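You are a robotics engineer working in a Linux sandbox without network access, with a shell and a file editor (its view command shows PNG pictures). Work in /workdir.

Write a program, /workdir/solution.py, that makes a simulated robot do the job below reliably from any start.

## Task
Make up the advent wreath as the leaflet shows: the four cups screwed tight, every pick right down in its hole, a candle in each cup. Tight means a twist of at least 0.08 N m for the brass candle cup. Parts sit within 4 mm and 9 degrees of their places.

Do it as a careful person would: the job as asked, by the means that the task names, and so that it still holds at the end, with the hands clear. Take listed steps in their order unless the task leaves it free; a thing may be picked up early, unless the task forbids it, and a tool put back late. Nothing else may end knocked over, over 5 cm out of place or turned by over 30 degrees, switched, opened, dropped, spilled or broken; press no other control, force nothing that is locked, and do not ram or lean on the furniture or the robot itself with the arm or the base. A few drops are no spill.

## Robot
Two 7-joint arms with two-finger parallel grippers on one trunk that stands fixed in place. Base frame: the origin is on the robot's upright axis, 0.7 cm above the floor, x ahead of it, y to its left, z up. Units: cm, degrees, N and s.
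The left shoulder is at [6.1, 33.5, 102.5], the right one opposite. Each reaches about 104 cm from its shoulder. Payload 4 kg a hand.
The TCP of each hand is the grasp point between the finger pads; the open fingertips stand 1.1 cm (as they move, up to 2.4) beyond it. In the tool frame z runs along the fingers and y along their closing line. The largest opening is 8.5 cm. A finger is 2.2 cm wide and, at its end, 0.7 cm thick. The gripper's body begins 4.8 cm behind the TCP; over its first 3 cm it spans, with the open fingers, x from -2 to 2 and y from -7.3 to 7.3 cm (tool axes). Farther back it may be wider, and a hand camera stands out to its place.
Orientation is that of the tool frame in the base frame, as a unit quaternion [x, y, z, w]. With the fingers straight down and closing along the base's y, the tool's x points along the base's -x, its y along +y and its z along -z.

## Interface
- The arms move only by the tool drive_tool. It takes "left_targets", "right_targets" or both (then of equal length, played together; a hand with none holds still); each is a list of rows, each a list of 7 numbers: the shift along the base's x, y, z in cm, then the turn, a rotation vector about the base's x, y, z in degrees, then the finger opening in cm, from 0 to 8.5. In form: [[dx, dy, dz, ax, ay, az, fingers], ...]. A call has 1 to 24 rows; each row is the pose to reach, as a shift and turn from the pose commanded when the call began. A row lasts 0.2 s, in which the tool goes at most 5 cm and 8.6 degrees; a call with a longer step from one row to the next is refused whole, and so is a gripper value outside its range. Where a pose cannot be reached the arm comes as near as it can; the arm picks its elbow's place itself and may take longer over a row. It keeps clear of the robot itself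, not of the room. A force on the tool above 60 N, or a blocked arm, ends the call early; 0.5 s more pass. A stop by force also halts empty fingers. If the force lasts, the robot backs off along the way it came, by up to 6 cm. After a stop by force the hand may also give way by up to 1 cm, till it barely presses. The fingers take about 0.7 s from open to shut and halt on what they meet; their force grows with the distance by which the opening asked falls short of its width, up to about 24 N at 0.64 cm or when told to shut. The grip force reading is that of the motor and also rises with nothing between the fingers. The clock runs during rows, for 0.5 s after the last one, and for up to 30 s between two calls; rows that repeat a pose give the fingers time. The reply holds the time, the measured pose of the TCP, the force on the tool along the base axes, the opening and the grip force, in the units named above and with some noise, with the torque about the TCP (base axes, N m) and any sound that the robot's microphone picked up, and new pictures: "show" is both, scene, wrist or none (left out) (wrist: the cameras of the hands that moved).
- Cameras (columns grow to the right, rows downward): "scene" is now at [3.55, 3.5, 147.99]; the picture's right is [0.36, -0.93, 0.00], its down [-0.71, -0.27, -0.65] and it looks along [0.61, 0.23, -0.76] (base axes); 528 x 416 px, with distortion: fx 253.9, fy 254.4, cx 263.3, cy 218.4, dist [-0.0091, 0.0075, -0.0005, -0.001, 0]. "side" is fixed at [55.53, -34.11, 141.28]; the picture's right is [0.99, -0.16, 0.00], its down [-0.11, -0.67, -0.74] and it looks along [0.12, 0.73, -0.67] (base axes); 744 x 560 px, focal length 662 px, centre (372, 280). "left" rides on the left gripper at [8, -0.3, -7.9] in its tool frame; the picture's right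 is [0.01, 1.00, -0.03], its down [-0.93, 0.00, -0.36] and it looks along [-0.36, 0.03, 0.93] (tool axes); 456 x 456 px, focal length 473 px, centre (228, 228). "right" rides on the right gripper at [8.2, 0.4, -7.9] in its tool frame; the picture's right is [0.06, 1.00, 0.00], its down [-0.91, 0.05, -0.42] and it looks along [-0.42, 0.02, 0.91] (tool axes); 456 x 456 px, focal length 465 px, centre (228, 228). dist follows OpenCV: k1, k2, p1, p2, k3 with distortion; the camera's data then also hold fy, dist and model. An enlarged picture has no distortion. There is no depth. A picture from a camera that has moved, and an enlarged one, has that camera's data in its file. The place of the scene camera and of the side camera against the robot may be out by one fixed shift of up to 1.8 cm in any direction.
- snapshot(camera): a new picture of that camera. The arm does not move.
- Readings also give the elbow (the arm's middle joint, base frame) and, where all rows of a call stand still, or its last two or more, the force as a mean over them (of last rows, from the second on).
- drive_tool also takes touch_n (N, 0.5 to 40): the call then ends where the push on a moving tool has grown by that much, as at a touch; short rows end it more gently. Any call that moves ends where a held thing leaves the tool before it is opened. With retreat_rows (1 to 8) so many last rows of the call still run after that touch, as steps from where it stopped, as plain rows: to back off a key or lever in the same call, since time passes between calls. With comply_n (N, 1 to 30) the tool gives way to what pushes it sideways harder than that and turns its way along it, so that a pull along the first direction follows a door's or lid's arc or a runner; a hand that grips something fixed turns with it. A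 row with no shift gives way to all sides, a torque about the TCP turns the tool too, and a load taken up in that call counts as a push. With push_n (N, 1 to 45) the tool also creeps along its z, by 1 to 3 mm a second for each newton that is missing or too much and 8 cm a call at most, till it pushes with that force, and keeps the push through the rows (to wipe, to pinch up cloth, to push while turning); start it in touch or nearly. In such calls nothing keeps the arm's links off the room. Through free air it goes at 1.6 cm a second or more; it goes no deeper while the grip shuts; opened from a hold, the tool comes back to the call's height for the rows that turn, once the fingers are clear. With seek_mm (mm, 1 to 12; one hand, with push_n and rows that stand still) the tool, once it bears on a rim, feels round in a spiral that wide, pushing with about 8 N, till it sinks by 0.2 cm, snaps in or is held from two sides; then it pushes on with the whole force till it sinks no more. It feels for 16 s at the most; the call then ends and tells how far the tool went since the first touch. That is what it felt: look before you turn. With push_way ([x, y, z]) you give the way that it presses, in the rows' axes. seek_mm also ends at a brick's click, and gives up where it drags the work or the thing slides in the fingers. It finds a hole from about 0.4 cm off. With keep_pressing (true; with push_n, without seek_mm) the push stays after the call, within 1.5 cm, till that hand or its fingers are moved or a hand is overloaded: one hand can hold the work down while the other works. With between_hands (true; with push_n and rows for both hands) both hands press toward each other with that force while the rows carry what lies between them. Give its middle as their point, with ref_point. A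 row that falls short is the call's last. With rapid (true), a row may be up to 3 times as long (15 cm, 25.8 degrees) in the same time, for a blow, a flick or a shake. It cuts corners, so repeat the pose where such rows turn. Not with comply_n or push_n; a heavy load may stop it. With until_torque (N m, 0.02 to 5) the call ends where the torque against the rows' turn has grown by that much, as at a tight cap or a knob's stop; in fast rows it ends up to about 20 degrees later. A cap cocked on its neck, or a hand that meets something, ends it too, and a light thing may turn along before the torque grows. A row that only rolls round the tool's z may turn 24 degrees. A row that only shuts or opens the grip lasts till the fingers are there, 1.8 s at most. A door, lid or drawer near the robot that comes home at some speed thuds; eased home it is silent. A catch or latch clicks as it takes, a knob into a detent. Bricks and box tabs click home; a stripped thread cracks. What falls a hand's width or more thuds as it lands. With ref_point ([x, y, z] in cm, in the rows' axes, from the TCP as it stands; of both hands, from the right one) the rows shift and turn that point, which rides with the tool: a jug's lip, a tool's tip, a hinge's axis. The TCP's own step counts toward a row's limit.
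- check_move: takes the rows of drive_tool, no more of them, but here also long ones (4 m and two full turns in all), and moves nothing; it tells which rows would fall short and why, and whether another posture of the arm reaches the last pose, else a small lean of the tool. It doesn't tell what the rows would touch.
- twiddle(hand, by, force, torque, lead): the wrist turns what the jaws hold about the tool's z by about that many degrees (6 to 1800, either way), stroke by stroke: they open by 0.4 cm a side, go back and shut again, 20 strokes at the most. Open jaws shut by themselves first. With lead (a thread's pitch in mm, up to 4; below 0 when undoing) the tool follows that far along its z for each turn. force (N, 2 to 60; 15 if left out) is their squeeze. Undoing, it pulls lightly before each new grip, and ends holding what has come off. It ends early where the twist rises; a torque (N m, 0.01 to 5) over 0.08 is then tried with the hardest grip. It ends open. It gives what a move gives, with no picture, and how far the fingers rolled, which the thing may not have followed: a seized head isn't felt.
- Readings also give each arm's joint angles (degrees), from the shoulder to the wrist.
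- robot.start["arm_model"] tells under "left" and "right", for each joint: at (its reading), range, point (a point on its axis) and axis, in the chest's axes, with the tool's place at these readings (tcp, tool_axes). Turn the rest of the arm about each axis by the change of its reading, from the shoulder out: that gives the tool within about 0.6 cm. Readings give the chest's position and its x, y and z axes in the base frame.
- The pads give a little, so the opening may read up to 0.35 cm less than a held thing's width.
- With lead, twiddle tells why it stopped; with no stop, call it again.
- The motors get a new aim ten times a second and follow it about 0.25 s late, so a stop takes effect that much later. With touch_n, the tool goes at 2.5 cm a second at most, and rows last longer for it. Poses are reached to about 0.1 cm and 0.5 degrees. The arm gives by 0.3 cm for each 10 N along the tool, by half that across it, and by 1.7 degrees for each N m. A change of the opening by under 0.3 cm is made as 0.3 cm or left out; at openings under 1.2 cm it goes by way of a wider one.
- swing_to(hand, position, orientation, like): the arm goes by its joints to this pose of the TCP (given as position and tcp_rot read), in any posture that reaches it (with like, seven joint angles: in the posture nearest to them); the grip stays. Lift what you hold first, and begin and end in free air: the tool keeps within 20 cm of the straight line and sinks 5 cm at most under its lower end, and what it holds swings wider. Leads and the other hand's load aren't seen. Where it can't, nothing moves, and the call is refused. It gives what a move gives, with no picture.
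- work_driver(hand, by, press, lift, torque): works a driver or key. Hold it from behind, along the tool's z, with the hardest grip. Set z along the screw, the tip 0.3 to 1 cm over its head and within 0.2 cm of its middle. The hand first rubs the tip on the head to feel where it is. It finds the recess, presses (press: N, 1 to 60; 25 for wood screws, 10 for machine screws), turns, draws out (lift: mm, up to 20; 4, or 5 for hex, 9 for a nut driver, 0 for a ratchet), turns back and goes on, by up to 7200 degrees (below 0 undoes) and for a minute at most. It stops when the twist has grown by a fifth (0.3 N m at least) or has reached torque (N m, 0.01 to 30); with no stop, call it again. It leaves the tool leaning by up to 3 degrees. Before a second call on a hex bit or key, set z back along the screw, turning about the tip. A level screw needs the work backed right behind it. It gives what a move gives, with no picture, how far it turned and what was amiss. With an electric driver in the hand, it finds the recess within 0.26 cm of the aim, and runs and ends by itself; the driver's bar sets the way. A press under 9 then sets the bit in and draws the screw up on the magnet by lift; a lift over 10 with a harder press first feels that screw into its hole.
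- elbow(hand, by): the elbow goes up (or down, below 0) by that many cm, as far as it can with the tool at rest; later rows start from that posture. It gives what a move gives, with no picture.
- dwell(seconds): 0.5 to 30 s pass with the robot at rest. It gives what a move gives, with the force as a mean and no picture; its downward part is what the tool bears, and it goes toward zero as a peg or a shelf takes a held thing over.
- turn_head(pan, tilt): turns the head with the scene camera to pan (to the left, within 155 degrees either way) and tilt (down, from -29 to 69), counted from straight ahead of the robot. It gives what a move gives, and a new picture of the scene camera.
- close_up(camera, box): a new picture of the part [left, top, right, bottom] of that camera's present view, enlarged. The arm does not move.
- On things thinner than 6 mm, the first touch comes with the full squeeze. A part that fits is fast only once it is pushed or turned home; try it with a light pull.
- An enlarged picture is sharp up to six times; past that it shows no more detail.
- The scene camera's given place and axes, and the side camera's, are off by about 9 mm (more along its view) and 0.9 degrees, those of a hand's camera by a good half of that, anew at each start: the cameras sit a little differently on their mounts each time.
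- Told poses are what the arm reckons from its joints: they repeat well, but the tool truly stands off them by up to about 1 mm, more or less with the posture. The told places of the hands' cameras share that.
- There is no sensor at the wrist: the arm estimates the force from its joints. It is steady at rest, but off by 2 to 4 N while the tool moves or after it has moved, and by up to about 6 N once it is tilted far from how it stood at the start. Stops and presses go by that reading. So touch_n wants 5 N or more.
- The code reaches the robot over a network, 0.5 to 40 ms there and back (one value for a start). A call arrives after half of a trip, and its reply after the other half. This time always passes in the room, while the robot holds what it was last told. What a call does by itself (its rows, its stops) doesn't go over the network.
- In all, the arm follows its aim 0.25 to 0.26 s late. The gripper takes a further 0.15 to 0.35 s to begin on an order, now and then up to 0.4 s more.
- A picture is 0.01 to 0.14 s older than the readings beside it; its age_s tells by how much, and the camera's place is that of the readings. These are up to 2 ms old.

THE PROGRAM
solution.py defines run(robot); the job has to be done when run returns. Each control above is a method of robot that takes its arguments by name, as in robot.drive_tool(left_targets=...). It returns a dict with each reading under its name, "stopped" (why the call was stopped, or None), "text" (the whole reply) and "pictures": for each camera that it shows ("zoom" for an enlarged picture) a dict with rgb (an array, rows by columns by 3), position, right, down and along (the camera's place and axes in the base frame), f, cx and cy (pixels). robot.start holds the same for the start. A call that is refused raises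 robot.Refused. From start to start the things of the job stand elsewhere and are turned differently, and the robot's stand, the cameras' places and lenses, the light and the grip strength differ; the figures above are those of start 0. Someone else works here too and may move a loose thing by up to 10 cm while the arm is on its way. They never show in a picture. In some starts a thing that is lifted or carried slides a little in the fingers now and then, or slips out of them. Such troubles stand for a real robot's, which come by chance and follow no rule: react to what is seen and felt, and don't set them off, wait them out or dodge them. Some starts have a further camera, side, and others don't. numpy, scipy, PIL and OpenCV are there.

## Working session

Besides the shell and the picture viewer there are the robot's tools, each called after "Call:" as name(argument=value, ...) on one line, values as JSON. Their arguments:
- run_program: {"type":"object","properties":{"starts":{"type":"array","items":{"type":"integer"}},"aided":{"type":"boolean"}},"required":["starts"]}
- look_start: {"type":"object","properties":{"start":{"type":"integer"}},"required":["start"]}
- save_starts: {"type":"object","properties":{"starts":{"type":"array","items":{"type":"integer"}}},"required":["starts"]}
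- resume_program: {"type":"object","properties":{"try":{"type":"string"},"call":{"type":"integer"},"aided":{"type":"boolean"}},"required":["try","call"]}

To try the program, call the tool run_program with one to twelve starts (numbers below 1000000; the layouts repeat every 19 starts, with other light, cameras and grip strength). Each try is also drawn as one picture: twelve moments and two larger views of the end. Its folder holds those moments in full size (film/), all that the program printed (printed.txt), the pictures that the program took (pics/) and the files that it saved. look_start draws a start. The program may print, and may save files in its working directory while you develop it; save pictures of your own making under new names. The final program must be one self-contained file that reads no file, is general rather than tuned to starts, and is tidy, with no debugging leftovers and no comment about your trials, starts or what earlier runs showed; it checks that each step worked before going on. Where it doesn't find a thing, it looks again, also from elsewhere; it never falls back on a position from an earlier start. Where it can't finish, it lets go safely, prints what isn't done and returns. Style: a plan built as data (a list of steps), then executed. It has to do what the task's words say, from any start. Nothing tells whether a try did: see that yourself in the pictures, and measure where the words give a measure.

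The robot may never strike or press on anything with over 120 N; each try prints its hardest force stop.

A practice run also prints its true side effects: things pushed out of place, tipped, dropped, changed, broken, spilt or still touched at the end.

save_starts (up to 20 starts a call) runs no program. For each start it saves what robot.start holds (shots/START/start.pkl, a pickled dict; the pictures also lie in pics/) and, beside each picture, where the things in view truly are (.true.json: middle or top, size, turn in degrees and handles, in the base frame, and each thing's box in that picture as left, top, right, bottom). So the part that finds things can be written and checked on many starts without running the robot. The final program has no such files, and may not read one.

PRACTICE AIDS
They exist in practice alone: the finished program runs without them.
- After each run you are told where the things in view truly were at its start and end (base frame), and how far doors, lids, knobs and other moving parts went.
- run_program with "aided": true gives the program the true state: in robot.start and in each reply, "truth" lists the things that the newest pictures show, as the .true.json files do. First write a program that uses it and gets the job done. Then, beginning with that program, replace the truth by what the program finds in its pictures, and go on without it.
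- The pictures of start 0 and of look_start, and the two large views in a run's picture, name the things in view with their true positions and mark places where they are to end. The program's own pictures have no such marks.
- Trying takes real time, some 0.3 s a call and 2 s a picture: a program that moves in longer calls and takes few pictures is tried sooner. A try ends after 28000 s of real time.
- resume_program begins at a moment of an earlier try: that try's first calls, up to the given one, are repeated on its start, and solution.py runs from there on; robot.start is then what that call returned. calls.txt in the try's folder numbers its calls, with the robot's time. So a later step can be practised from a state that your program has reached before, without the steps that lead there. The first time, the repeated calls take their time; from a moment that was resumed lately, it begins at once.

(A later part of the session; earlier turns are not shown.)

```bash
cd /workdir && cat src/b1_view.py src/b2_slice.py src/b3_parts.py
```

```text
# ---------------------------------------------------------------- pictures
def blurred(image, sigma):
    return cv2.GaussianBlur(np.float32(image), (0, 0), max(sigma, 0.3))


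def disc(diameter):
    return cv2.getStructuringElement(cv2.MORPH_ELLIPSE, (int(diameter) | 1,) * 2)


def ramp(value, low, high):
    return np.clip((value - low) / (high - low), 0.0, 1.0)


def sample(image, pixels):
    """The image's values at the pixels, interpolated."""
    flat = np.float32(pixels).reshape(-1, pixels.shape[-2], 2)
    values = cv2.remap(image, flat, None, cv2.INTER_LINEAR, borderMode=cv2.BORDER_REPLICATE)
    return values.reshape(pixels.shape[:-1] + image.shape[2:])


def peaks(image, spacing, count):
    """The pixels of the image's highest peaks, the highest first."""
    rows, columns = np.nonzero((image == cv2.dilate(image, disc(2 * spacing))) & (image > 0))
    return np.c_[columns, rows][np.argsort(-image[rows, columns])[:count]].astype(float)


@dataclass(frozen=True)
class View:
    """A picture with its camera; pixel (0, 0) is the middle of the top left pixel."""
    rgb: np.ndarray
    pose: Pose
    focal: float
    centre: np.ndarray
    wood: np.ndarray = None     # the colour that this camera gives to the slice's top
    hand: tuple = ()            # clouds of points on the fingers and on what they hold

    @staticmethod
    def of(picture):
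        axes = np.array([picture["right"], picture["down"], picture["along"]], float).T
        pose = Pose(np.array(picture["position"], float), Rotation.from_matrix(axes).as_matrix())
        return View(np.asarray(picture["rgb"]), pose, float(picture["f"]),
                    np.array([picture["cx"], picture["cy"]]) - 0.5)

    @property
    def size(self):
        return np.array(self.rgb.shape[1::-1])

    def project(self, points):
        local = (points - self.pose.place) @ self.pose.axes
        return self.centre + self.focal * local[..., :2] / np.maximum(local[..., 2:], 0.1)

    def rays(self, pixels):
        flat = (pixels - self.centre) / self.focal
        return unit(np.concatenate([flat, np.ones_like(flat[..., :1])], -1) @ self.pose.axes.T)

    def on_level(self, pixels, height):
        """Where the pixels' rays meet the level plane at that height."""
        rays = self.rays(pixels)
        return self.pose.place + rays * (height - self.pose.place[2]) / rays[..., 2:]

    def pixels_per_cm(self, point):
        return self.focal / ((point - self.pose.place) @ self.pose.axes[:, 2])

    def shows(self, points):
        return sample(self.clear, self.project(points)) > 0.9

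    def amount(self, material, points):
        return sample(self.stuff[material], self.project(points))

    def box_round(self, point, radius):
        half = np.minimum(radius * self.pixels_per_cm(point) / self.size[1], 0.5) * self.size
        middle = np.clip(self.project(point), half, self.size - half)
        return [int(round(x)) for x in (*(middle - half), *(middle + half))]

    def mask(self, clouds):
        """1 on the convex hulls of the clouds of points, 0 elsewhere."""
        mask = np.zeros(self.rgb.shape[:2], np.uint8)
        for cloud in clouds:
            corners = np.int32(16 * np.clip(self.project(cloud.reshape(-1, 3)), -5000, 5000))
            cv2.fillConvexPoly(mask, cv2.convexHull(corners), 1, shift=4)
        return mask

    @cached_property
    def clear(self):
        """1 where the hand does not block the picture, 0 where it does and along the border."""
        free = 1 - cv2.dilate(self.mask(self.hand), disc(13))
        return np.float32(np.pad(free[2:-2, 2:-2], 2))

    @cached_property
    def tones(self):
        """The logarithms of red, green and blue, each 0 on the slice's wood."""
        return np.float32(np.log(blurred(self.rgb, 0.9) / self.wood + 0.03))

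    @cached_property
    def grain(self):
        """The direction across the edge at each pixel, as a vector of twice that angle."""
        down, right = np.gradient(self.tones, axis=(0, 1))
        power = blurred((right ** 2 + down ** 2).sum(axis=-1), 1.0)
        doubled = blurred(np.stack([right ** 2 - down ** 2, 2 * right * down], 2).sum(axis=-1), 1.0)
        return doubled / (power + 3 * np.median(power) + 1e-6)[..., None]

    @cached_property
    def stuff(self):
        """For each material, how much each pixel looks like it, from 0 to 1."""
        red, green, blue = np.moveaxis(self.tones, -1, 0)
        red, blue, light = red - green, blue - green, np.exp(green)
        wax = ramp(red + 0.4 * blue, 0.3, 0.7)
        leaf = ramp(red, -0.08, -0.2) * ramp(blue, 0.2, 0.08) * ramp(light, 0.7, 0.5)
        yellow = ramp(blue, -0.15, -0.35) * (1 - leaf) * (1 - wax)
        glare = ramp(light, 1.05, 1.2) * ramp(np.hypot(red, blue), 0.05, 0.09)
        grey = ramp(blue - red, 0.12, 0.28) * ramp(blue - red, 0.62, 0.5) * (1 - leaf)
        brown = ramp(light, 0.4, 0.28) * ramp(abs(blue - red - 0.15), 0.22, 0.14) * (1 - leaf)
        return {"brass": np.maximum(yellow, glare),
                "wax": wax,
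                "leaf": leaf,
                "silver": grey,
                "frost": np.maximum(grey, brown),
                "paper": grey * ramp(light, 0.35, 0.5),
                "rack": ramp(abs(red - 0.14), 0.14, 0.08) * ramp(abs(blue + 0.05), 0.2, 0.14)}

# ---------------------------------------------------------------- seeing the slice
def warm_patches(view):
    """The pixels of the largest wood-coloured patches."""
    warmth = np.float32(view.rgb[..., 0]) - view.rgb[..., 2]
    small = cv2.resize(warmth, None, fx=0.25, fy=0.25, interpolation=cv2.INTER_AREA)
    patches = blurred(small, 0.01 * view.focal) - blurred(small, 0.05 * view.focal)
    return 4 * peaks(patches, 0.025 * view.focal, 3) + 1.5


def dark_dots(view, diameter):
    """The middles of dark spots, about that many pixels wide, on plain wood."""
    grey = blurred(view.rgb[..., 0], 0.08 * diameter)
    ground = cv2.medianBlur(np.uint8(grey), int(3.5 * diameter) | 1) + 1.0
    shade = np.float32(grey / ground)
    _, labels, stats, middles = cv2.connectedComponentsWithStats(np.uint8(shade < 0.6))
    dots = []
    for label in np.nonzero(abs(np.log(stats[:, 4] / (0.6 * diameter ** 2))) < 1.1)[0]:
        rim = middles[label] + circle(0.95 * diameter + 1.5, 24)[:, :2]
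        around, colour = sample(grey, rim), sample(view.rgb, rim).mean(axis=0)
        rows, columns = np.nonzero(cv2.dilate(np.uint8(labels == label), disc(5)))
        across = around[:12] * around[12:]
        plain = around.min() > 0.35 * around.max() and across.min() > 0.5 * across.max()
        if plain and colour[0] > 1.05 * colour[2] and view.clear[rows, columns].all():
            weight = ramp(shade[rows, columns], 0.75, 0.3)
            dots.append(np.average(np.c_[columns, rows], axis=0, weights=weight))
    return np.reshape(dots, (-1, 2))


def as_complex(points):
    return points[..., 0] + 1j * points[..., 1]


def pattern_fits(seen, pattern, alike=True):
    """Each way to lay two points of a flat pattern on two seen points, turning and scaling it.

    Points are complex numbers. Returns, for each way, the pattern's origin, its factor
    and how many of its points then lie on a seen one that is alike."""
    first, second = np.triu_indices(len(seen), 1)
    one, other = np.nonzero(1 - np.eye(len(pattern)))
    factor = np.divide.outer(seen[first] - seen[second], pattern[one] - pattern[other])
    origin = (seen[first, None] - factor * pattern[one]).ravel()
    factor = factor.ravel()
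    gaps = abs((origin[:, None] + np.outer(factor, pattern))[..., None] - seen)
    misses = gaps.min(axis=-1, where=alike, initial=np.inf) / abs(factor)[:, None]
    return origin, factor, ramp(misses, 0.6, 0.1).sum(axis=1)


def spot_slice(view, near):
    """The slice, told by its eight holes and taken to be of nominal size, or None."""
    dots = dark_dots(view, 2 * HOLE_RADIUS * view.pixels_per_cm(near))[:40]
    seen = as_complex(view.on_level(dots, near[2]))
    origin, factor, hits = pattern_fits(seen, as_complex(Slice(np.zeros(3), 0.0, 1.0).holes))
    hits[abs(np.log(abs(factor))) > 0.35] = 0
    if hits.max(initial=0) < 6:
        return None
    origin, factor = origin[hits.argmax()], factor[hits.argmax()]
    offset = np.array([origin.real, origin.imag, near[2]]) - view.pose.place
    return Slice(view.pose.place + offset / abs(factor), np.degrees(np.angle(factor)), 1.0)


def sight_holes(view, guess):
    """Which holes of the bare slice show at which pixels: (numbers, pixels), or None."""
    spotted = spot_slice(view, guess.centre)
    if spotted is None:
        return None
    holes = replace(spotted, yaw=guess.yaw + wrap(spotted.yaw - guess.yaw, 90.0)).holes
    resolution = view.pixels_per_cm(guess.centre)
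    dots = dark_dots(view, 2 * HOLE_RADIUS * resolution)
    gaps = norm(view.project(holes)[:, None] - dots)
    numbers = np.nonzero(gaps.min(axis=1) < 0.5 * resolution)[0]
    return numbers, dots[gaps.argmin(axis=1)[numbers]]


def adjust(sightings, guess):
    """Fits the slice and the camera's true seat on its hand to holes seen from several sides.

    Returns the slice, the camera's correction and the pixels of misfit that are left."""
    def unpack(x):
        return Slice(x[:3], x[3], x[4]), Pose(x[5:8], turn(x[8:]))

    def misfit(x):
        wood, correction = unpack(x)
        errors = [replace(view, pose=view.pose @ correction).project(wood.holes[numbers]) - pixels
                  for view, numbers, pixels in sightings]
        return np.concatenate([np.vstack(errors).ravel(), x[5:], [10 * (x[4] - 1)]])

    start = np.r_[guess.centre, guess.yaw, guess.scale, np.zeros(6)]
    fit = least_squares(misfit, start, loss="soft_l1", x_scale="jac")
    return (*unpack(fit.x), np.percentile(abs(fit.fun), 90))


def wood_colour(views, wood):
    points = np.vstack([wood.centre + circle(wood.scale * r, 120) for r in (4, 5, 6, 9.7)])
    return np.median(np.vstack([sample(view.rgb, view.project(points))[view.shows(points)]
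                                for view in views]), axis=0)


def realigned(wood, marks, seen, alike, focus):
    """The slice, moved so that its marks lie on seen points, and how many of them then do.

    The marks near the focus count most."""
    marks, seen, focus = (as_complex(points - wood.centre) for points in (marks, seen, focus))
    origin, factor, hits = pattern_fits(seen, marks, alike)
    hits[(abs(abs(factor) - 1) > 0.05) | (abs(np.angle(factor)) > np.pi / 4) | (hits < 2.7)] = 0
    pairs = alike & (abs(marks[:, None] - seen) < 0.8)
    if hits.max(initial=0) > pairs.sum():
        moved = origin[hits.argmax()] + factor[hits.argmax()] * marks
        pairs = alike & (abs(moved[:, None] - seen) < 0.8)
    if not pairs.any():
        return wood, 0
    marks, seen = marks[pairs.nonzero()[0]], seen[pairs.nonzero()[1]]
    angle = np.angle(1 + np.vdot(marks - marks.mean(), seen - seen.mean()))
    shift = np.average(seen - np.exp(1j * angle) * marks, weights=1 / (4 + abs(marks - focus) ** 2))
    centre = wood.centre + [shift.real, shift.imag, 0]
    return Slice(centre, wood.yaw + np.degrees(angle), wood.scale), len(marks)


def find_leaflet(views, wood):
    """The middle of the leaflet's lower edge, with the x axis pointing away from the slice."""
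    azimuths = azimuth_of(wood.centre) + np.arange(-90, 90, 2.0)
    back = heading(azimuths)[:, None, None]
    points = (np.r_[wood.centre[:2], wood.table_height]
              + np.arange(wood.radius + 1, 30, 0.5)[:, None, None] * back
              + np.arange(-34, 35, 2.0)[:, None] * np.cross(UP, back))
    edge = sum(view.shows(points) * (view.amount("paper", points + 0.7 * back) - 0.2
                                     - view.amount("paper", points - 0.7 * back)) for view in views)
    count = int(LEAFLET_WIDTH / 2)
    totals = np.lib.stride_tricks.sliding_window_view(edge, count, axis=-1).sum(axis=-1)
    totals -= 0.5 * abs(np.linspace(-1, 1, totals.shape[-1]))
    i, j, k = np.unravel_index(totals.argmax(), totals.shape)
    if totals.max() < 4:
        return None
    return Pose(points[i, j, k + count // 2], turn(azimuths[i] * UP))

# ---------------------------------------------------------------- seeing the parts
# The ways in which a fit may move a part: each is a shift and a turn.
SLIDE = [(1, 0, 0, 0, 0, 0), (0, 1, 0, 0, 0, 0)]
RISE = [(0, 0, 0.7, 0, 0, 0)]
LEAN = [(0, 0, 0, 25, 0, 0), (0, 0, 0, 0, 25, 0), (0, 0, 0, 0, 0, 25)]


def pieces_in_view(view, part):
    """Each piece's material and surface, nearest first; an upright part's lowest is hidden."""
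    pieces = [(material, part.rings(32, steps).reshape(-1, 3))
              for material, steps in part.pieces[int(part.upright):]]
    return pieces[::-1] if (view.pose.place - part.middle) @ part.axis > 0 else pieces


def outline(view, part):
    """The part's edges in the picture, piece by piece: (material, points, outward directions)."""
    nearer = []
    for material, cloud in pieces_in_view(view, part):
        order = cv2.convexHull(np.float32(view.project(cloud)), returnPoints=False).ravel()
        corners = cloud[np.r_[order, order[0]]] - view.pose.place
        sides = unit(np.cross(corners[1:], corners[:-1]))
        lengths = np.r_[0, np.cumsum(norm(np.diff(unit(corners), axis=0)) * norm(corners[1:]))]
        at = np.arange(0.05, lengths[-1], 0.2)
        rays = np.stack([np.interp(at, lengths, values) for values in corners.T], -1)
        shown = view.shows(rays + view.pose.place)
        for other in nearer:
            shown &= (rays @ other.T).max(axis=1) > 0.03
        nearer.append(sides)
        if shown.any():
            outward = sides[np.searchsorted(lengths, at[shown]) - 1]
            yield material, rays[shown] + view.pose.place, outward


def match(view, material, points, outward, width):
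    """How much the picture looks like an edge of that material at each point, up to 2.

    Silver mirrors its surroundings at its rim, so its colour counts for little."""
    on = view.project(points)
    step = view.project(points + width * outward) - on
    right, down = np.moveaxis(unit(step), -1, 0)
    grain, stuff = sample(view.grain, on), view.stuff[material]
    change = sample(stuff, on - step) - sample(stuff, on + step)
    return (grain[..., 0] * (right ** 2 - down ** 2) + grain[..., 1] * 2 * right * down
            + change * (0.2 if material == "silver" else 1.0))


def fitted(part, views, ways, reaches=(0.6, 0.4, 0.25, 0.15, 0.1, 0.06)):
    """The part, moved in those ways till its edges match the pictures."""
    scatter = np.random.default_rng(0).normal(size=(100, len(ways)))
    scatter = np.vstack([scatter, -scatter])
    for reach in reaches:
        shifts, leans = np.hsplit(reach * scatter @ ways, 2)
        leans = leans - np.outer(leans @ part.axis, part.axis)
        scores = -1e-3 * norm(scatter)
        for view in views:
            for material, points, outward in outline(view, part):
                moved = (points - part.middle) @ turn(-leans) + part.middle + shifts[:, None]
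                scores += match(view, material, moved, outward, 0.1 + 0.7 * reach).sum(axis=1)
        best = np.argsort(-scores)[:4]
        shift, lean = shifts[best].mean(axis=0), leans[best].mean(axis=0)
        part = part.moved(Pose(shift, np.eye(3)).turned(lean, part.middle + shift))
    return part


def coverage(view, part):
    """The area of the part's picture in square cm, and how much of it shows the right material."""
    free, sums = view.clear > 0, np.zeros(2)
    for material, cloud in pieces_in_view(view, part):
        mask = free & (view.mask([cloud]) > 0)
        sums += np.count_nonzero(mask), view.stuff[material][mask].sum()
        free &= ~mask
    return sums / view.pixels_per_cm(part.middle) ** 2


def edge_support(view, part):
    """The length of the part's edges in the picture in cm, and the sum of their match."""
    matches = np.concatenate([match(view, *piece, 0.2) for piece in outline(view, part)] + [[0]])
    return 0.2 * np.array([len(matches), matches.sum()])


def sharpness(views, part):
    """The mean match of the part's edges."""
    length, matched = np.sum([edge_support(view, part) for view in views], axis=0)
    return matched / length


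def merit(views, part):
    """How well the part, just so, accounts for the pictures."""
    total = 0.0
    for view in views:
        total += coverage(view, part) @ [-1, 2] + edge_support(view, part) @ [-0.5, 1]
        if part.kind == "boxwood":
            berries = np.vdot(view.mask([part.skin()]), view.stuff["wax"])
            facing = unit(view.pose.place - part.middle) @ part.axis
            total += 3 * facing * (min(berries / view.pixels_per_cm(part.middle) ** 2, 1.5) - 0.7)
    return total / len(views)


def glitter(view, point):
    """How much fine bright detail there is round the point, and how bright its brightest is."""
    size = view.pixels_per_cm(point)
    blue = cv2.getRectSubPix(view.tones, (int(2 * size),) * 2, tuple(view.project(point)))[..., 2]
    detail = cv2.morphologyEx(blue, cv2.MORPH_TOPHAT, disc(size))
    return np.percentile(detail, 97), np.percentile(blue, 98)


def glitters_like(kind, views, point):
    """Balls and cones are both grey: a ball has a glint, a cone has many pale tips."""
    if kind not in ("ball", "cone"):
        return True
    detail, glint = np.mean([glitter(view, point) for view in views], axis=0)
    return detail > 0.35 and (glint > 0.4 * detail - 0.14) == (kind == "ball")


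def in_sight(view, part, share=0.8):
    return view.shows(part.rings(8, part.pieces[-1][1])).mean() > share


def is_there(views, part):
    area, right = np.sum([coverage(view, part) for view in views], axis=0)
    return right > 0.4 * area and sharpness(views, part) > (0.35 if part.kind == "ball" else 0.6)


def slippage(before, now, part):
    """How far the held part has slid down since the earlier picture of the same hand."""
    points, slides = part.skin(96), np.arange(0, 4, 0.1)
    places = [(before, (before.pose @ now.pose.inverse()).apply(points)),
              (replace(now, hand=now.hand[:2]), points - slides[:, None, None] * UP)]
    was, found = [sample(view.grain, view.project(cloud)) * view.shows(cloud)[..., None]
                  for view, cloud in places]
    return slides[np.argmax((was * found).sum(axis=(1, 2)) * (1 - 0.05 * slides))]


def roundness(view, radius):
    """How well a circle of so many pixels round each pixel follows the picture's edges."""
    down, right = np.mgrid[-int(radius) - 3:int(radius) + 4, -int(radius) - 3:int(radius) + 4]
    ring = ramp(abs(np.hypot(right, down) / radius - 0.95), 0.12, 0.0)
    doubled = 2 * np.arctan2(down, right)
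    return sum(cv2.filter2D(view.grain[..., i] * view.clear, -1, ring * wave(doubled) / ring.sum())
               for i, wave in enumerate((np.cos, np.sin)))


def blobs(view, part):
    """The pixels at which a part like this one, about as far away, may be."""
    radius = part.radius * view.pixels_per_cm(part.middle)
    stuff = view.stuff[part.pieces[-1][0]] * view.clear
    amount = blurred(stuff, 0.4 * radius)
    likeness = amount - cv2.blur(stuff, (int(5 * radius),) * 2) + roundness(view, radius)
    return peaks(np.where((amount > 0.4) & (likeness > 0.55), likeness, 0), radius, 10)


def rested(part, view, pixel, levels):
    """The part on the pixel's ray, in each way that it can rest on one of the levels."""
    lowest = part.skin()[:, 2].min()
    anchors = [part.at(h) for h in (2.0, 4.5, 7.0, 9.5)] if part.kind == "candle" else [part.middle]
    shifts = [view.on_level(pixel, level + anchor[2] - lowest) - anchor
              for level, anchor in product(levels, anchors)]
    return [replace(part, foot=part.foot + shift) for shift in shifts]


def recognise(views, like, pixel, levels):
    """The part of that kind at this pixel of the first view, or None.

    It is taken to stand upright unless another posture fits clearly better."""
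    def placed(axis):
        return max(rested(replace(like, axis=axis), views[0], pixel, levels),
                   key=lambda part: sum(coverage(view, part) @ [-0.4, 1] for view in views))

    ways, worth = SLIDE + RISE * (len(views) > 1), partial(merit, views)
    best = fitted(placed(UP), views, ways)
    if len(views) > 1 or sharpness(views, best) < 1.15:
        axes = [turn(circle(tilt, 12)) @ UP for tilt in SHAPES[like.kind].rests]
        rough = sorted((fitted(placed(axis), views, ways + LEAN, (0.5, 0.3))
                        for axis in np.vstack(axes)), key=worth)
        other = max((fitted(part, views, ways + LEAN) for part in rough[-3:] + [best]), key=worth)
        if worth(other) > worth(best) + 2.5:
            best = other
    if is_there(views, best) and glitters_like(best.kind, views, best.middle):
        return best
    return None
```

```bash
cd /workdir && cat src/b4_bench.py src/c_arm.py; cat dev/wrap.py dev/drops.py dev/rp.py
```

```text
# ---------------------------------------------------------------- the things on the table
class Bench:
    """What is known of the slice, the parts, their racks and the leaflet."""

    def __init__(self, wood):
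        self.slice = wood
        self.leaflet = None
        self.loose = []         # the parts that are in no seat
        self.filled = []        # the seats that hold their part
        self.spare_spots = []   # places on the table that a part can be put down on
        cells = np.mgrid[-50:50:0.5, -50:50:0.5].T
        self.map_points = wood.centre[:2] + cells
        self.rack_map = np.zeros(cells.shape[:2], np.float32)
        self.rack_distance = self.rack_map + 50

    @property
    def seated(self):
        return [self.slice.seated(seat) for seat in self.filled]

    def lacks(self, kind):
        """Whether fewer parts of that kind are known than the wreath takes."""
        known = [part.kind for part in self.loose + self.filled]
        return known.count(kind) < [seat.kind for seat in CUPS + PICKS + CANDLES].count(kind)

    def forget(self, part):
        """Drops the loose parts that are where this one is."""
        self.loose = [other for other in self.loose if part.distance(other.middle) > 0.5]

    def add(self, part):
        self.forget(part)
        self.loose.append(part)

    # ---- room
    def leaflet_distance(self, points):
        """How far the points are from the leaflet and from the wall behind it."""
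        if self.leaflet is None:
            return np.full(points.shape[:-1], np.inf)
        back, side, up = np.moveaxis(self.leaflet.inverse().apply(points), -1, 0)
        lean = np.radians(LEAFLET_LEAN)
        sheet = np.maximum(up * np.sin(lean) - back * np.cos(lean), abs(side) - LEAFLET_WIDTH / 2)
        return np.minimum(sheet, LEAFLET_HEIGHT * np.tan(lean) + 3 - back)

    def clearance(self, points, ignore=None):
        """The least room round each cloud of points."""
        wood, height = self.slice, points[..., 2]
        from_racks = sample(self.rack_distance, 2 * (points[..., :2] - self.map_points[0, 0]))
        room = np.min([
            self.leaflet_distance(points) - 0.7,
            height - wood.table_height + 0.5,
            cylinder_distance(norm((points - wood.centre)[..., :2]), height, wood.radius,
                              0, wood.centre[2] - 0.5),
            cylinder_distance(from_racks, height, 0.3, 0, wood.table_height + RACK_HEIGHT - 0.5),
        ], axis=0)
        for part in self.loose + self.seated:
            near = norm(points - part.middle) < 12
            if near.any() and not (ignore and norm(part.middle - ignore.middle) < 1.5):
                room[near] = np.minimum(room[near], part.distance(points[near]))
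        return room.min(axis=-1)

    # ---- learning from pictures
    def note(self, view):
        """Takes in the loose parts and the racks that the picture shows."""
        wood = self.slice
        self.loose = [part for part in self.loose
                      if not in_sight(view, part) or coverage(view, part) @ [-0.25, 1] > 0]
        known = self.seated + [part for part in self.loose if is_there([view], part)]
        taken = view.mask(part.skin() for part in known)
        for kind in SHAPES:
            like = Part(kind, wood.scale, view.on_level(view.centre, wood.table_height))
            for pixel in blobs(view, like):
                spot = view.on_level(pixel, wood.centre[2])
                if taken[int(pixel[1]), int(pixel[0])] or not glitters_like(kind, [view], spot):
                    continue
                higher = view.on_level(pixel, spot[2] + norm(like.middle - like.foot))
                on_slice = wood.is_under(spot) or wood.is_under(higher)
                level = wood.centre[2] if on_slice else wood.table_height + 0.3
                part = recognise([view], like, pixel, [level])
                if part and in_sight(view, part) and self.leaflet_distance(part.middle) > 0:
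                    taken |= view.mask([part.skin()])
                    self.add(part)
        self.note_racks(view, view.clear * (1 - taken))

    def note_racks(self, view, bare):
        top = np.full(self.rack_map.shape, self.slice.table_height + RACK_HEIGHT)
        pixels = view.project(np.dstack([self.map_points, top]))
        news = sample(view.stuff["rack"], pixels) - 0.5 - self.rack_map
        self.rack_map += 0.5 * sample(bare, pixels) * news
        racks = cv2.morphologyEx(np.uint8(self.rack_map > 0), cv2.MORPH_OPEN, disc(3))
        self.rack_distance = np.minimum(cv2.distanceTransform(1 - racks, cv2.DIST_L2, 5), 100) / 2

    def marks(self):
        """The kinds and places of what tells how the slice lies: empty holes, cups and boxwood."""
        marks = [("hole", seat) for seat in PICKS if seat not in self.filled]
        marks += [(seat.kind, seat) for seat in self.filled if seat.kind in ("cup", "boxwood")]
        return [(kind, self.slice.at(seat.radius, seat.angle)) for kind, seat in marks]

    def marks_seen(self, view, near):
        dots = dark_dots(view, 2 * HOLE_RADIUS * view.pixels_per_cm(near))[:30]
        seen = [("hole", place) for place in view.on_level(dots, self.slice.centre[2])]
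        for kind in ("cup", "boxwood"):
            guesses = [part for part in self.seated if part.kind == kind]
            for like in guesses[:1]:
                guesses += [rested(like, view, pixel, [like.foot[2]])[0]
                            for pixel in blobs(view, like)]
            for part in (fitted(guess, [view], SLIDE) for guess in guesses):
                new = all(norm(part.foot - place) > 1.5 for other, place in seen if other == kind)
                if new and in_sight(view, part, 0.4) and sharpness([view], part) > 0.6:
                    seen.append((kind, part.foot))
        return seen

    def relocate(self, view, focus, reach):
        """Brings the slice's place up to date; tells whether it was seen within that reach."""
        (kinds, marks), (seen_kinds, seen) = [
            (np.array([kind for kind, _ in found], str),
             np.reshape([place for _, place in found], (-1, 3)))
            for found in (self.marks(), self.marks_seen(view, focus))]
        wood, count = realigned(self.slice, marks, seen, kinds[:, None] == seen_kinds, focus)
        found = (count >= max(1, 0.5 * view.shows(marks).sum() - 1)
                 and norm(wood.centre - self.slice.centre) < reach)
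        if found:
            self.slice = wood
        return found

    def holds(self, seat, part):
        """Whether the part stands right in that seat."""
        miss = part.middle - self.slice.seated(seat).middle
        return angle_between(part.axis, UP) < 9 and norm(miss[:2]) < 0.45 and abs(miss[2]) < 0.6

    def shows_filled(self, view, seat):
        part = fitted(self.slice.seated(seat), [view], SLIDE)
        return is_there([view], part) and self.holds(seat, part)

# ---------------------------------------------------------------- one arm
class Arm:
    """Moves one hand and takes pictures with its camera."""

    def __init__(self, robot, name, readings):
        self.robot, self.name, self.readings = robot, name, readings
        self.side = 1 if name == "left" else -1
        chest = Pose(np.array(readings["chest position"]), np.array(readings["chest axes"]).T)
        self.shoulder = chest.apply(np.array(readings["arm_model"][name]["point"][1]))
        self.home = Pose(self.shoulder + [30, 0, 3], tool_axes(0, 5))
        self.aim = self.pose    # the pose that was last commanded
        self.opening = MAX_OPENING
        self.load = None        # the held part, in the tool frame
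        picture = View.of(readings["pictures"][name])
        self.lens = replace(picture, pose=self.pose.inverse() @ picture.pose)
        self.correction = Pose(np.zeros(3), np.eye(3))
        self.wood_colour = None

    # ---- readings
    def reading(self, key):
        return np.array(self.readings[f"{self.name}_{key}"])

    @property
    def pose(self):
        axes = Rotation.from_quat(self.reading("tcp_rot")).as_matrix()
        return Pose(self.reading("position"), axes)

    @property
    def width(self):
        return float(self.reading("width"))

    @property
    def twist(self):
        return self.reading("wrist_torque")[2]

    @property
    def held(self):
        return self.load.moved(self.pose)

    def bulk(self):
        """Points on the hand and on what it holds, in the tool frame."""
        points = hand_points(max(self.opening, self.width))
        return np.vstack([points, self.load.skin()]) if self.load else points

    def call(self, control, **arguments):
        try:
            reply = getattr(self.robot, control)(**arguments)
        except self.robot.Refused as refusal:
            raise Setback(f"{control} was refused: {refusal}") from refusal
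        self.readings.update(reply)
        return reply

    # ---- reach
    def bearing(self, point):
        return azimuth_of(point - self.shoulder)

    def lean_and_twist(self, pose):
        """The tool's lean from straight down, and its camera's azimuth before that lean.

        The azimuth is counted so that it never passes the stop of the last joint."""
        lean = swing(-UP, pose.axes[:, 2])
        bearing = self.bearing(pose.wrist)
        return lean, bearing + wrap(azimuth_of(turn(-lean) @ pose.axes[:, 0]) - bearing)

    def posture(self, pose):
        """Joint angles that give about this pose with the elbow up."""
        span = pose.wrist - self.shoulder
        length = np.clip(norm(span), NEAREST_WRIST, UPPER_ARM + FOREARM - 0.1)
        at_shoulder, at_elbow = np.degrees(np.arccos([
            (UPPER_ARM ** 2 + length ** 2 - FOREARM ** 2) / (2 * UPPER_ARM * length),
            (length ** 2 - UPPER_ARM ** 2 - FOREARM ** 2) / (2 * UPPER_ARM * FOREARM)]))
        raised, bearing = angle_between(span, UP) - at_shoulder, azimuth_of(span)
        pitch = np.degrees(np.arctan2(pose.axes[:, 2] @ heading(bearing), pose.axes[2, 2])) % 360
        twist = self.lean_and_twist(pose)[1] - bearing
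        return np.array([-self.side * bearing, raised, 0.0, at_elbow, 0.0,
                         pitch - raised - at_elbow, -self.side * twist])

    def strain(self, pose):
        """How awkward the pose is for the arm; infinite if it is out of reach."""
        span = pose.wrist - self.shoulder
        lean = angle_between(pose.axes[:, 2], -UP)
        if not (NEAREST_WRIST < norm(span) < FARTHEST_WRIST and span[0] > 18 and lean < 62):
            return np.inf
        bend, twist = self.posture(pose)[5:]
        from_other_hand = np.array([pose.place, pose.wrist])[:, :2] - self.home.place[:2] * [1, -1]
        if abs(bend) > 108 or abs(twist) > 150 or norm(from_other_hand).min() < 19:
            return np.inf
        stretch = max(norm(span) - FARTHEST_WRIST + 5, NEAREST_WRIST + 5 - norm(span), 0)
        return (twist / 60) ** 2 * (1 + lean / 15) + (lean / 28) ** 2 + (stretch / 4) ** 2

    def leaned_into_reach(self, pose, pivot):
        """The pose, leaned about the pivot as far as it takes to bring the wrist within reach."""
        step = np.cross(heading(self.bearing(pivot)), UP)
        for _ in range(45):
            if norm(pose.wrist - self.shoulder) < FARTHEST_WRIST + 0.5:
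                break
            pose = pose.turned(step, pivot)
        return pose

    # ---- moves
    def line(self, start, end, step=4.5):
        """Poses from start to end, close enough together for one row each."""
        (lean0, twist0), (lean1, twist1) = self.lean_and_twist(start), self.lean_and_twist(end)
        angle = norm(lean1 - lean0) + abs(twist1 - twist0)
        count = int(np.ceil(max(norm(end.place - start.place) / step, angle / 8, 1)))
        return [Pose(start.place + t * (end.place - start.place),
                     turn(lean0 + t * (lean1 - lean0)) @ tool_axes(twist0 + t * (twist1 - twist0)))
                for t in np.arange(1, count + 1) / count]

    def follow(self, poses, **options):
        """Drives through the poses; returns why it stopped early, or an empty text."""
        for first in range(0, len(poses), 24):
            batch = poses[first:first + 24]
            rows = [[*map(float, pose.place - self.aim.place),
                     *map(float, rotvec_of(pose.axes @ self.aim.axes.T)), float(self.opening)]
                    for pose in batch]
            reply = self.call("drive_tool", **{f"{self.name}_targets": rows}, **options)
            stopped = reply["stopped"] or ""
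            self.aim = self.pose if stopped or "push_n" in options else batch[-1]
            if self.load and ("left the tool" in stopped or self.width < 0.5 * self.load.width):
                kind, self.load = self.load.kind, None
                raise Setback(f"the {kind} slipped out of the fingers")
            if stopped:
                return stopped
        return ""

    def move(self, *waypoints, step=4.5):
        """Goes through free air by way of the waypoints, and checks that the hand got there."""
        corners = [self.aim, *waypoints]
        poses = [pose for a, b in zip(corners, waypoints) for pose in self.line(a, b, step)]
        stopped = self.follow(poses + poses[-1:])
        self.aim = self.pose
        miss = waypoints[-1].inverse() @ self.pose
        if stopped or norm(miss.place) > 1.0 or norm(rotvec_of(miss.axes)) > 4:
            raise Setback(f"the {self.name} hand fell short ({stopped or 'out of reach'})")

    def raised(self, pose, by):
        return self.leaned_into_reach(pose.shifted(by * UP), pose.place + by * UP)

    def feel(self, end, step):
        """Goes toward the pose until something is touched; tells whether it was."""
        return bool(self.follow(self.line(self.aim, end, step), touch_n=6))

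    def press_down(self, force):
        self.follow([self.aim] * 8, push_n=force, push_way=[0, 0, -1])

    def fingers(self, opening):
        self.opening = min(opening, MAX_OPENING)
        if self.follow([self.aim]) and self.follow([self.aim]):
            raise Setback(f"the {self.name} fingers were stopped")

    def let_go(self):
        """Opens the fingers a little and lifts them off."""
        self.load = None
        self.fingers(self.width + 1.0)
        self.move(self.raised(self.pose, 5.5), step=2)

    def swing_home(self):
        self.call("swing_to", hand=self.name, position=self.home.place.tolist(),
                  orientation=Rotation.from_matrix(self.home.axes).as_quat().tolist(),
                  like=self.posture(self.home).tolist())
        self.aim = self.pose

    # ---- pictures
    def camera(self, pose):
        return pose @ self.lens.pose @ self.correction

    def viewpoint(self, target, distance, axes):
        """The tool's pose with these axes that has the target in the middle of the picture."""
        return Pose(target - self.camera(Pose(np.zeros(3), axes)).apply(distance * UP), axes)

    def view_from(self, pose):
        """The camera as it is at that pose of the tool, with what hides part of its picture."""
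        clouds = [*finger_points(self.width), *([self.load.skin()] if self.load else [])]
        return replace(self.lens, pose=self.camera(pose), wood=self.wood_colour,
                       hand=tuple(pose.apply(cloud) for cloud in clouds))

    def picture(self):
        return View.of(self.call("snapshot", camera=self.name)["pictures"][self.name])

    def look(self):
        picture = self.picture()
        return replace(self.view_from(self.pose), rgb=picture.rgb,
                       pose=picture.pose @ self.correction)


# ======== dev wrapper
import pickle as _pk, time as _tm, traceback as _tb, builtins as _bi
np.set_printoptions(precision=2,suppress=True,linewidth=200)
_NOTES=[]; _P=[None]
def _note(*a):
    _NOTES.append('%4d %6.1f '%(_P[0].n,_P[0].t)+' '.join(str(x) for x in a))
def print(*a):
    _note('PRINT',*a); _bi.print(_P[0].n,*[str(x)[:110] for x in a])
def _fmt(x):
    if isinstance(x,Part): return f'{x.kind}{x.foot}'+('' if x.axis[2]>.9999 else f'<{angle_between(x.axis,UP):.0f}@{azimuth_of(x.axis):.0f}')
    if isinstance(x,Transfer): return f'T({x.cost:.1f} {x.arm.name} {_fmt(x.take)} {_fmt(x.give)})'
    if isinstance(x,Pose): return f'{x.place}l{angle_between(x.axes[:,2],-UP):.0f}@{azimuth_of(x.axes[:,2]):.0f}c{azimuth_of(x.axes[:,0]):.0f}'
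    if isinstance(x,Arm): return x.name
    if isinstance(x,Strokes): return f'S({x.arm.name} {_fmt(x.start)} sweep {x.sweep:.0f} turned {x.turned:.0f})'
    if isinstance(x,(tuple,list)): return '('+' '.join(_fmt(y) for y in x)+')'
    if isinstance(x,(View,Bench,Job)) or callable(x) or (isinstance(x,np.ndarray) and x.size>6): return ''
    if isinstance(x,float): return f'{x:.2f}'
    return str(x)
def _trace(owner,name,extra=None):
    f=owner[name] if isinstance(owner,dict) else getattr(owner,name)
    def g(*a,**k):
        t=_tm.process_time(); n=_P[0].n
        try: r=f(*a,**k)
        except Setback as e: _note(name,_fmt(a),'FAILED'); raise
        _note(name,_fmt(a),'->',_fmt(r),extra(*a) if extra else '','calls',_P[0].n-n,'cpu %.1f'%(_tm.process_time()-t)); return r
    owner.__setitem__(name,g) if isinstance(owner,dict) else setattr(owner,name,g)
_sl=lambda b:f'slice {b.slice.centre} {b.slice.yaw:.1f} {b.slice.scale:.3f}'
for _n in ('plan_regrip','plan_strokes','slippage'): _trace(globals(),_n)
for _n in ('inspect','put_down','tighten','place','recover'): _trace(Job,_n)
_trace(Job,'gauge_slice',lambda j,*a:_sl(j.bench)); _trace(Job,'find_slice',lambda j:_sl(j.bench))
_trace(Job,'survey',lambda j:_fmt(j.bench.leaflet)+_fmt(j.bench.loose))
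_trace(Job,'take',lambda j,p,*a:f'{j.arm.name} w {j.arm.width/p.width:.2f}')
_trace(Job,'insert',lambda j,s,*a:f'off {j.arm.held.foot-j.bench.slice.seated(s).foot} f {j.arm.reading("ft_force")}')
_trace(Bench,'relocate',lambda b,*a:_sl(b)); _trace(Arm,'swing_home'); _trace(Strokes,'run_down',lambda s:f'{s.arm.reading("wrist_torque")[2]}')
class _Proxy:
    def __init__(s,r):
        s._r=r; s.start=r.start; s.Refused=r.Refused; s.n=0; s.t=0; s.job=None
        s._log=[dict(name='start',args={},reply=s._slim(r.start),mark={},stack=[])]
    def _slim(s,r): return {k:({c:{a:(cv2.imencode('.png',np.asarray(b))[1].tobytes() if a=='rgb' else b) for a,b in p.items()} for c,p in v.items()} if k=='pictures' else v) for k,v in r.items() if k!='arm_model' or '_log' not in s.__dict__}
    def _state(s):
        j=s.job; P=lambda p:(p.kind,p.scale,p.foot,p.axis)
        if not j or not j.bench: return {}
        b=j.bench; a=j.arm
        return dict(slice=(b.slice.centre,b.slice.yaw,b.slice.scale),loose=[P(p) for p in b.loose],filled=[(x.kind,x.angle) for x in b.filled],leaflet=b.leaflet and (b.leaflet.place,b.leaflet.axes),arm=a.name,load=a.load and P(a.load),corr=(a.correction.place,a.correction.axes),wood=a.wood_colour,aim=(a.aim.place,a.aim.axes))
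    def __getattr__(s,name):
        f=getattr(s._r,name)
        def call(**k):
            s.n+=1; st=[x.name for x in _tb.extract_stack()[4:-2] if x.name!='g']; m=s._state()
            try: r=_meddle(s,name,k,st) or f(**k)
            except s.Refused as e:
                s._log.append(dict(name=name,args=k,reply={'refused':str(e)},mark=m,stack=st)); raise
            s.t=r.get('time_s',s.t); s._log.append(dict(name=name,args=k,reply=s._slim(r),mark=m,stack=st)); r.pop('truth',None); return r
        return call
def _meddle(s,name,k,st): return None
_init=Job.__init__
def _i(self,robot): _init(self,robot); robot.job=self
Job.__init__=_i
_run=run
def run(robot):
    p=_P[0]=_Proxy(robot); t=_tm.time()
    try: _run(p)
    except Exception as e: _note(_tb.format_exc()); _bi.print('CRASH',repr(e)[:150])
    finally:
        _pk.dump(p._log,open('log.pkl','wb')); open('notes.txt','w').write('\n'.join(_NOTES)+'\n'); _bi.print('real %.0f cpu %.0f'%(_tm.time()-t,_tm.process_time()))

_DROP={}
def _meddle(s,name,k,st):
    j=s.job
    if name!='drive_tool' or not j or not j.arm.load: return None
    if not _DROP:
        rng=_DROP['rng']=np.random.default_rng(int(j.bench.slice.centre[0]*1000))
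        _DROP.update(cup=[rng.integers(0,2),rng.integers(2,5)],ball=[rng.integers(0,3)],cone=[rng.integers(0,3)],boxwood=[rng.integers(0,6)],candle=[rng.integers(0,6)])
    key=j.arm.name+'_targets'; kind=j.arm.load.kind; rng=_DROP['rng']
    if 'take' in st and rng.random()<0.12:
        d=float(rng.uniform(.4,dict(cup=1.1,candle=3).get(kind,.95))); w=j.arm.width+.8
        for rows in ([[0]*6+[w]],[[0,0,d,0,0,0,w]]*2,[[0]*7]): s._r.drive_tool(**{key:rows})
        _note('SLIDE',kind,round(d,2)); return s._r.drive_tool(**{key:[[r[0],r[1],max(0,r[2]-d)]+r[3:] for r in k[key]]})
    if 'sight_seat' not in st: return None
    _DROP[kind]=[x-1 for x in _DROP[kind]]
    if -1 not in _DROP[kind]: return None
    rows=k[key]; i=int(rng.integers(0,max(1,len(rows)-3)))
    rows=[list(r) for r in rows[:i+4]]
    for r in rows[i:]: r[6]=j.arm.width+1.0
    s._r.drive_tool(**{key:rows}); s._r.drive_tool(**{key:[[0,0,z,0,0,0,rows[-1][6]] for z in (2,4)]})
    r=s._r.drive_tool(**{key:[[0]*7]}); r['stopped']='the held thing left the tool'
    _note('DROP',kind,np.array(r[j.arm.name+'_position'])-4*UP)
    return r
"""replay helpers for runs made with dev/wrap.py"""
import sys; sys.path.insert(0,'/workdir/dev')
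from data import *
for f in sorted(glob.glob('/workdir/src/*.py')): exec(compile(open(f).read(),f,'exec'))
LEN=dict(cup=3.2,ball=5.5,cone=6.1,boxwood=5.4,candle=11.)
NAMES={'brass candle cup':'cup','silver ball pick':'ball','frosted cone pick':'cone','boxwood pick':'boxwood','tall red candle':'candle'}
def run_log(name): return load(glob.glob('/workdir/runs/'+name)[0])
def tool_pose(st,h): return Pose(np.array(st[h+'_position']),Rotation.from_quat(st[h+'_tcp_rot']).as_matrix())
def bench_at(L,n):
    m=L[n]['mark']; b=Bench(Slice(*m['slice'])); b.loose=[Part(*p) for p in m['loose']]
    b.filled=[s for k in m['filled'] for s in CUPS+PICKS+CANDLES if (s.kind,s.angle)==k]
    b.leaflet=m['leaflet'] and Pose(*m['leaflet']); return b
def view_at(L,n):
    l=L[n]; m=l['mark']; st=l['state']; h=list(l['reply']['pictures'])[0]; v=View.of(pic(l)); P=tool_pose(st,h)
    clouds=[*finger_points(min(8.5,st[h+'_width']))]+([Part(*m['load']).skin()] if m['load'] else [])
    return replace(v,pose=v.pose@Pose(*m['corr']),wood=m['wood'],hand=tuple(P.apply(c) for c in clouds))
def arms_at(L,n):
    st=dict(L[n]['state']); st['pictures']={c:pic(L[0],c) for c in ('left','right')}; arms=[]
    for h in ('left','right'):
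        s0=dict(L[0]['state']); s0['pictures']=st['pictures']; a=Arm(None,h,s0); a.readings=st; a.aim=a.pose
        ms=[l['mark'] for l in L[:n+1] if l['mark'].get('arm')==h]
        if ms: m=ms[-1]; a.correction=Pose(*m['corr']); a.wood_colour=m['wood']; a.load=m['load'] and Part(*m['load'])
        a.opening=0 if a.load else 8.5; arms.append(a)
    return arms
def truth_at(L,n):
    return [(NAMES.get(t['name'],t['name']),np.array(t['centre']),t['tilt'],t['yaw']) for t in L[n]['reply'].get('truth') or L[n]['state'].get('truth') or []]
def draw(v,parts=(),pts=(),pts2=(),k=1.5,img=None):
    img=v.rgb if img is None else img
    if img.ndim==2: img=np.uint8(255*np.dstack([np.clip(img,0,1)]*3))
    im=cv2.resize(img,None,fx=k,fy=k,interpolation=cv2.INTER_CUBIC); P=lambda p:tuple(np.int32(np.clip((v.project(p)+.5)*k,-9999,9999)).tolist())
    cs,_=cv2.findContours(np.uint8(cv2.resize(v.clear,None,fx=k,fy=k)>.5),cv2.RETR_LIST,cv2.CHAIN_APPROX_NONE); cv2.drawContours(im,cs,-1,(255,128,0),1)
    for p in parts:
        for m,q,_ in outline(v,p):
            for x in q: cv2.circle(im,P(x),1,(0,255,255),-1)
    for p in pts: cv2.drawMarker(im,P(p),(0,255,0),cv2.MARKER_CROSS,12,1)
    for p in pts2: cv2.circle(im,P(p),8,(255,0,255),1)
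    return im
def full_bench_at(L,n):
    """bench with the rack map rebuilt from the pictures that were noted"""
    first=next(k for k,l in enumerate(L) if l['mark']); b=Bench(Slice(*L[first]['mark']['slice']))
    for k in range(n):
        l=L[k]; st=l['stack']
        if l['name']=='snapshot' and ('survey' in st or 'recover' in st or 'look_round' in st or ('inspect' in st and 'inspect' not in L[k-2]['stack'])):
            j=next(j for j in range(k+1,len(L)) if 'survey' not in L[j]['stack']); m=bench_at(L,j); b.slice=m.slice; v=view_at(L,k)
            b.note_racks(v,v.clear*(1-v.mask(p.skin() for p in m.loose+m.seated)))
    m=bench_at(L,next(j for j,l in enumerate(L) if 'place' in l['stack'])); b.spare_spots=[np.r_[p.foot[:2],m.slice.table_height] for p in m.loose if p.kind=='cup']
    m=bench_at(L,n); b.slice,b.loose,b.filled,b.leaflet=m.slice,m.loose,m.filled,m.leaflet
    return b
```

```bash
cd /workdir && ls runs | tail -30; for s in 48 50 52 54; do echo == $s; cat runs/018_start$s/notes.txt | cut -c1-160 | grep -v "^ *[0-9]* *slippage 0.[0-2]" | head -150 | tail -n +1 | wc -l; done; ls runs/018_start48
```

```text
013_start3
014_start11
014_start13
014_start17
014_start2
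014_start4
014_start5
014_start6
014_start7
014_start8
014_start9
015_start17
016_start10
016_start13
016_start41
016_start48
016_start50
016_start52
016_start53
016_start54
016_start56
016_start57
016_start58
016_start7
017_start53
017_start7
018_start48
018_start50
018_start52
018_start54
== 48
150
== 50
142
== 52
150
== 54
150
calls.txt
film
film.png
log.pkl
notes.txt
pics
printed.txt
solution.py
```

```bash
cd /workdir && for s in 48 50 52 54; do echo == $s; grep -E "SLIDE|DROP|PRINT|slippage" runs/018_start$s/notes.txt | grep -vE "slippage .* -> 0\.[0-2]" | sed -E 's/slippage \(.*\) ->/slippage/' | cut -c1-120; done
```

```text
== 48
  52  103.6 SLIDE cup 0.91
  53  108.5 slippage 0.90  calls 0 cpu 0.0
  53  108.5 PRINT place: the cup has slid in the fingers
  75  144.6 DROP cup [68.86 10.91 84.84]
  75  148.5 PRINT place: the cup slipped out of the fingers
 228  404.7 DROP cup [63.5  22.19 84.79]
 228  408.2 PRINT place: the cup slipped out of the fingers
 352  642.2 PRINT place: the cup at 45 degrees does not go in
 461  874.2 PRINT place: there is no way to grip the cup
 470  892.4 PRINT place: there is no way to grip the cup
 560 1079.7 PRINT place: there is no way to grip the cup
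 569 1098.2 PRINT place: there is no way to grip the cup
 579 1120.0 PRINT place: there is no way to grip the cup
 588 1138.8 PRINT place: there is no way to grip the cup
 598 1163.1 PRINT place: the cup is no longer where it was
 607 1182.4 PRINT place: the cup is no longer where it was
 616 1205.9 PRINT place: there is no way to grip the cup
 618 1216.1 PRINT Not done: place the cup at 135 degrees
 618 1216.1 PRINT Not done: tighten the cup at 135 degrees
 618 1216.1 PRINT Not done: place the cone at 0 degrees
 618 1216.1 PRINT Not done: place the cone at 180 degrees
 618 1216.1 PRINT Not done: place the ball at -90 degrees
 618 1216.1 PRINT Not done: place the ball at 90 degrees
 618 1216.1 PRINT Not done: place the boxwood at 0 degrees
 618 1216.1 PRINT Not done: place the boxwood at 90 degrees
 618 1216.1 PRINT Not done: place the boxwood at -90 degrees
 618 1216.1 PRINT Not done: place the boxwood at 180 degrees
 618 1216.1 PRINT Not done: place the candle at -45 degrees
 618 1216.1 PRINT Not done: place the candle at 45 degrees
 618 1216.1 PRINT Not done: place the candle at -135 degrees
 618 1216.1 PRINT Not done: place the candle at 135 degrees
 618 1216.1 PRINT Not done: check_wreath
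== 50
 176  369.3 PRINT place: the cup has been moved
 195  398.2 DROP cup [67.46  5.1  83.87]
 195  402.1 PRINT place: the cup slipped out of the fingers
 214  431.8 DROP cup [71.45  6.66 83.83]
 214  436.2 PRINT place: the cup slipped out of the fingers
 530 1052.8 SLIDE cone 0.72
 531 1058.1 slippage 0.70  calls 0 cpu 0.0
 531 1058.1 PRINT place: the cone has slid in the fingers
 554 1100.2 DROP cone [68.82  1.21 85.72]
 554 1106.3 PRINT place: the cone slipped out of the fingers
 565 1123.5 PRINT place: there is no way to grip the cone
 574 1140.0 PRINT place: there is no way to grip the cone
 583 1159.0 PRINT place: there is no way to grip the cone
 592 1193.3 PRINT place: there is no way to grip the cone
 601 1225.7 PRINT place: there is no way to grip the cone
 602 1232.1 PRINT Not done: place the cone at 0 degrees
 602 1232.1 PRINT Not done: place the cone at 180 degrees
 602 1232.1 PRINT Not done: place the ball at -90 degrees
 602 1232.1 PRINT Not done: place the ball at 90 degrees
 602 1232.1 PRINT Not done: place the boxwood at 0 degrees
 602 1232.1 PRINT Not done: place the boxwood at 90 degrees
 602 1232.1 PRINT Not done: place the boxwood at -90 degrees
 602 1232.1 PRINT Not done: place the boxwood at 180 degrees
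 602 1232.1 PRINT Not done: place the candle at -45 degrees
 602 1232.1 PRINT Not done: place the candle at 45 degrees
 602 1232.1 PRINT Not done: place the candle at -135 degrees
 602 1232.1 PRINT Not done: place the candle at 135 degrees
 602 1232.1 PRINT Not done: check_wreath
== 52
  55  105.9 DROP cup [61.21 -4.65 83.32]
  55  109.3 PRINT place: the cup slipped out of the fingers
 158  299.0 DROP cup [59.78 -9.77 82.98]
 158  302.4 PRINT place: the cup slipped out of the fingers
 289  556.2 SLIDE cup 1.06
 290  561.6 slippage 0.90  calls 0 cpu 0.0
 290  561.6 PRINT place: the cup has slid in the fingers
 395  765.4 SLIDE cup 0.41
 396  770.6 slippage 0.40  calls 0 cpu 0.0
 398  772.8 slippage 0.40  calls 0 cpu 0.0
 400  774.4 slippage 0.40  calls 0 cpu 0.0
 500  958.9 SLIDE cone 0.45
 501  963.8 slippage 0.80  calls 0 cpu 0.0
 501  963.8 PRINT place: the cone has slid in the fingers
 571 1088.4 DROP ball [69.17  3.84 85.51]
 571 1092.2 PRINT place: the ball slipped out of the fingers
 582 1110.2 PRINT place: there is no way to grip the ball
 591 1128.6 PRINT place: there is no way to grip the ball
 600 1147.2 PRINT place: there is no way to grip the ball
 609 1165.1 PRINT place: there is no way to grip the ball
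 618 1183.0 PRINT place: there is no way to grip the ball
 627 1200.8 PRINT place: there is no way to grip the ball
 628 1207.7 PRINT Not done: place the ball at 90 degrees
 628 1207.7 PRINT Not done: place the boxwood at 0 degrees
 628 1207.7 PRINT Not done: place the boxwood at 90 degrees
 628 1207.7 PRINT Not done: place the boxwood at -90 degrees
 628 1207.7 PRINT Not done: place the boxwood at 180 degrees
 628 1207.7 PRINT Not done: place the candle at -45 degrees
 628 1207.7 PRINT Not done: place the candle at 45 degrees
 628 1207.7 PRINT Not done: place the candle at -135 degrees
 628 1207.7 PRINT Not done: place the candle at 135 degrees
 628 1207.7 PRINT Not done: check_wreath
== 54
 147  274.6 DROP cup [66.77 22.45 84.29]
 147  278.6 PRINT place: the cup slipped out of the fingers
 255  500.0 DROP cup [57.6  19.74 84.23]
 255  503.8 PRINT place: the cup slipped out of the fingers
 272  530.5 PRINT place: the cup has been moved
 289  555.3 SLIDE cup 0.78
 290  560.9 slippage 0.70  calls 0 cpu 0.0
 290  560.9 PRINT place: the cup has slid in the fingers
 415  826.1 PRINT place: the seat cannot be seen past the held part
 634 1232.9 DROP boxwood [65.45 27.06 88.46]
 634 1237.8 PRINT place: the boxwood slipped out of the fingers
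 674 1310.2 SLIDE boxwood 0.7
 675 1315.7 slippage 0.60  calls 0 cpu 0.0
 677 1318.4 slippage 0.60  calls 0 cpu 0.0
 679 1320.6 slippage 0.60  calls 0 cpu 0.0
 684 1331.4 PRINT place: the boxwood at -90 degrees does not go right down
 685 1332.8 PRINT place: the left hand fell short (out of reach)
 705 1368.9 SLIDE boxwood 0.83
 706 1374.5 slippage 1.50  calls 0 cpu 0.0
 706 1374.5 PRINT place: the boxwood has slid in the fingers
 720 1401.0 PRINT place: there is no way to grip the boxwood
 729 1418.9 PRINT place: there is no way to grip the boxwood
 849 1654.9 PRINT place: the boxwood at -90 degrees does not go in
 900 1754.6 PRINT place: the left hand fell short (out of reach)
 903 1760.6 PRINT Not done: place the boxwood at -90 degrees
 903 1760.6 PRINT Not done: place the boxwood at 180 degrees
 903 1760.6 PRINT Not done: place the candle at -45 degrees
 903 1760.6 PRINT Not done: place the candle at 45 degrees
 903 1760.6 PRINT Not done: place the candle at -135 degrees
 903 1760.6 PRINT Not done: place the candle at 135 degrees
 903 1760.6 PRINT Not done: check_wreath
```

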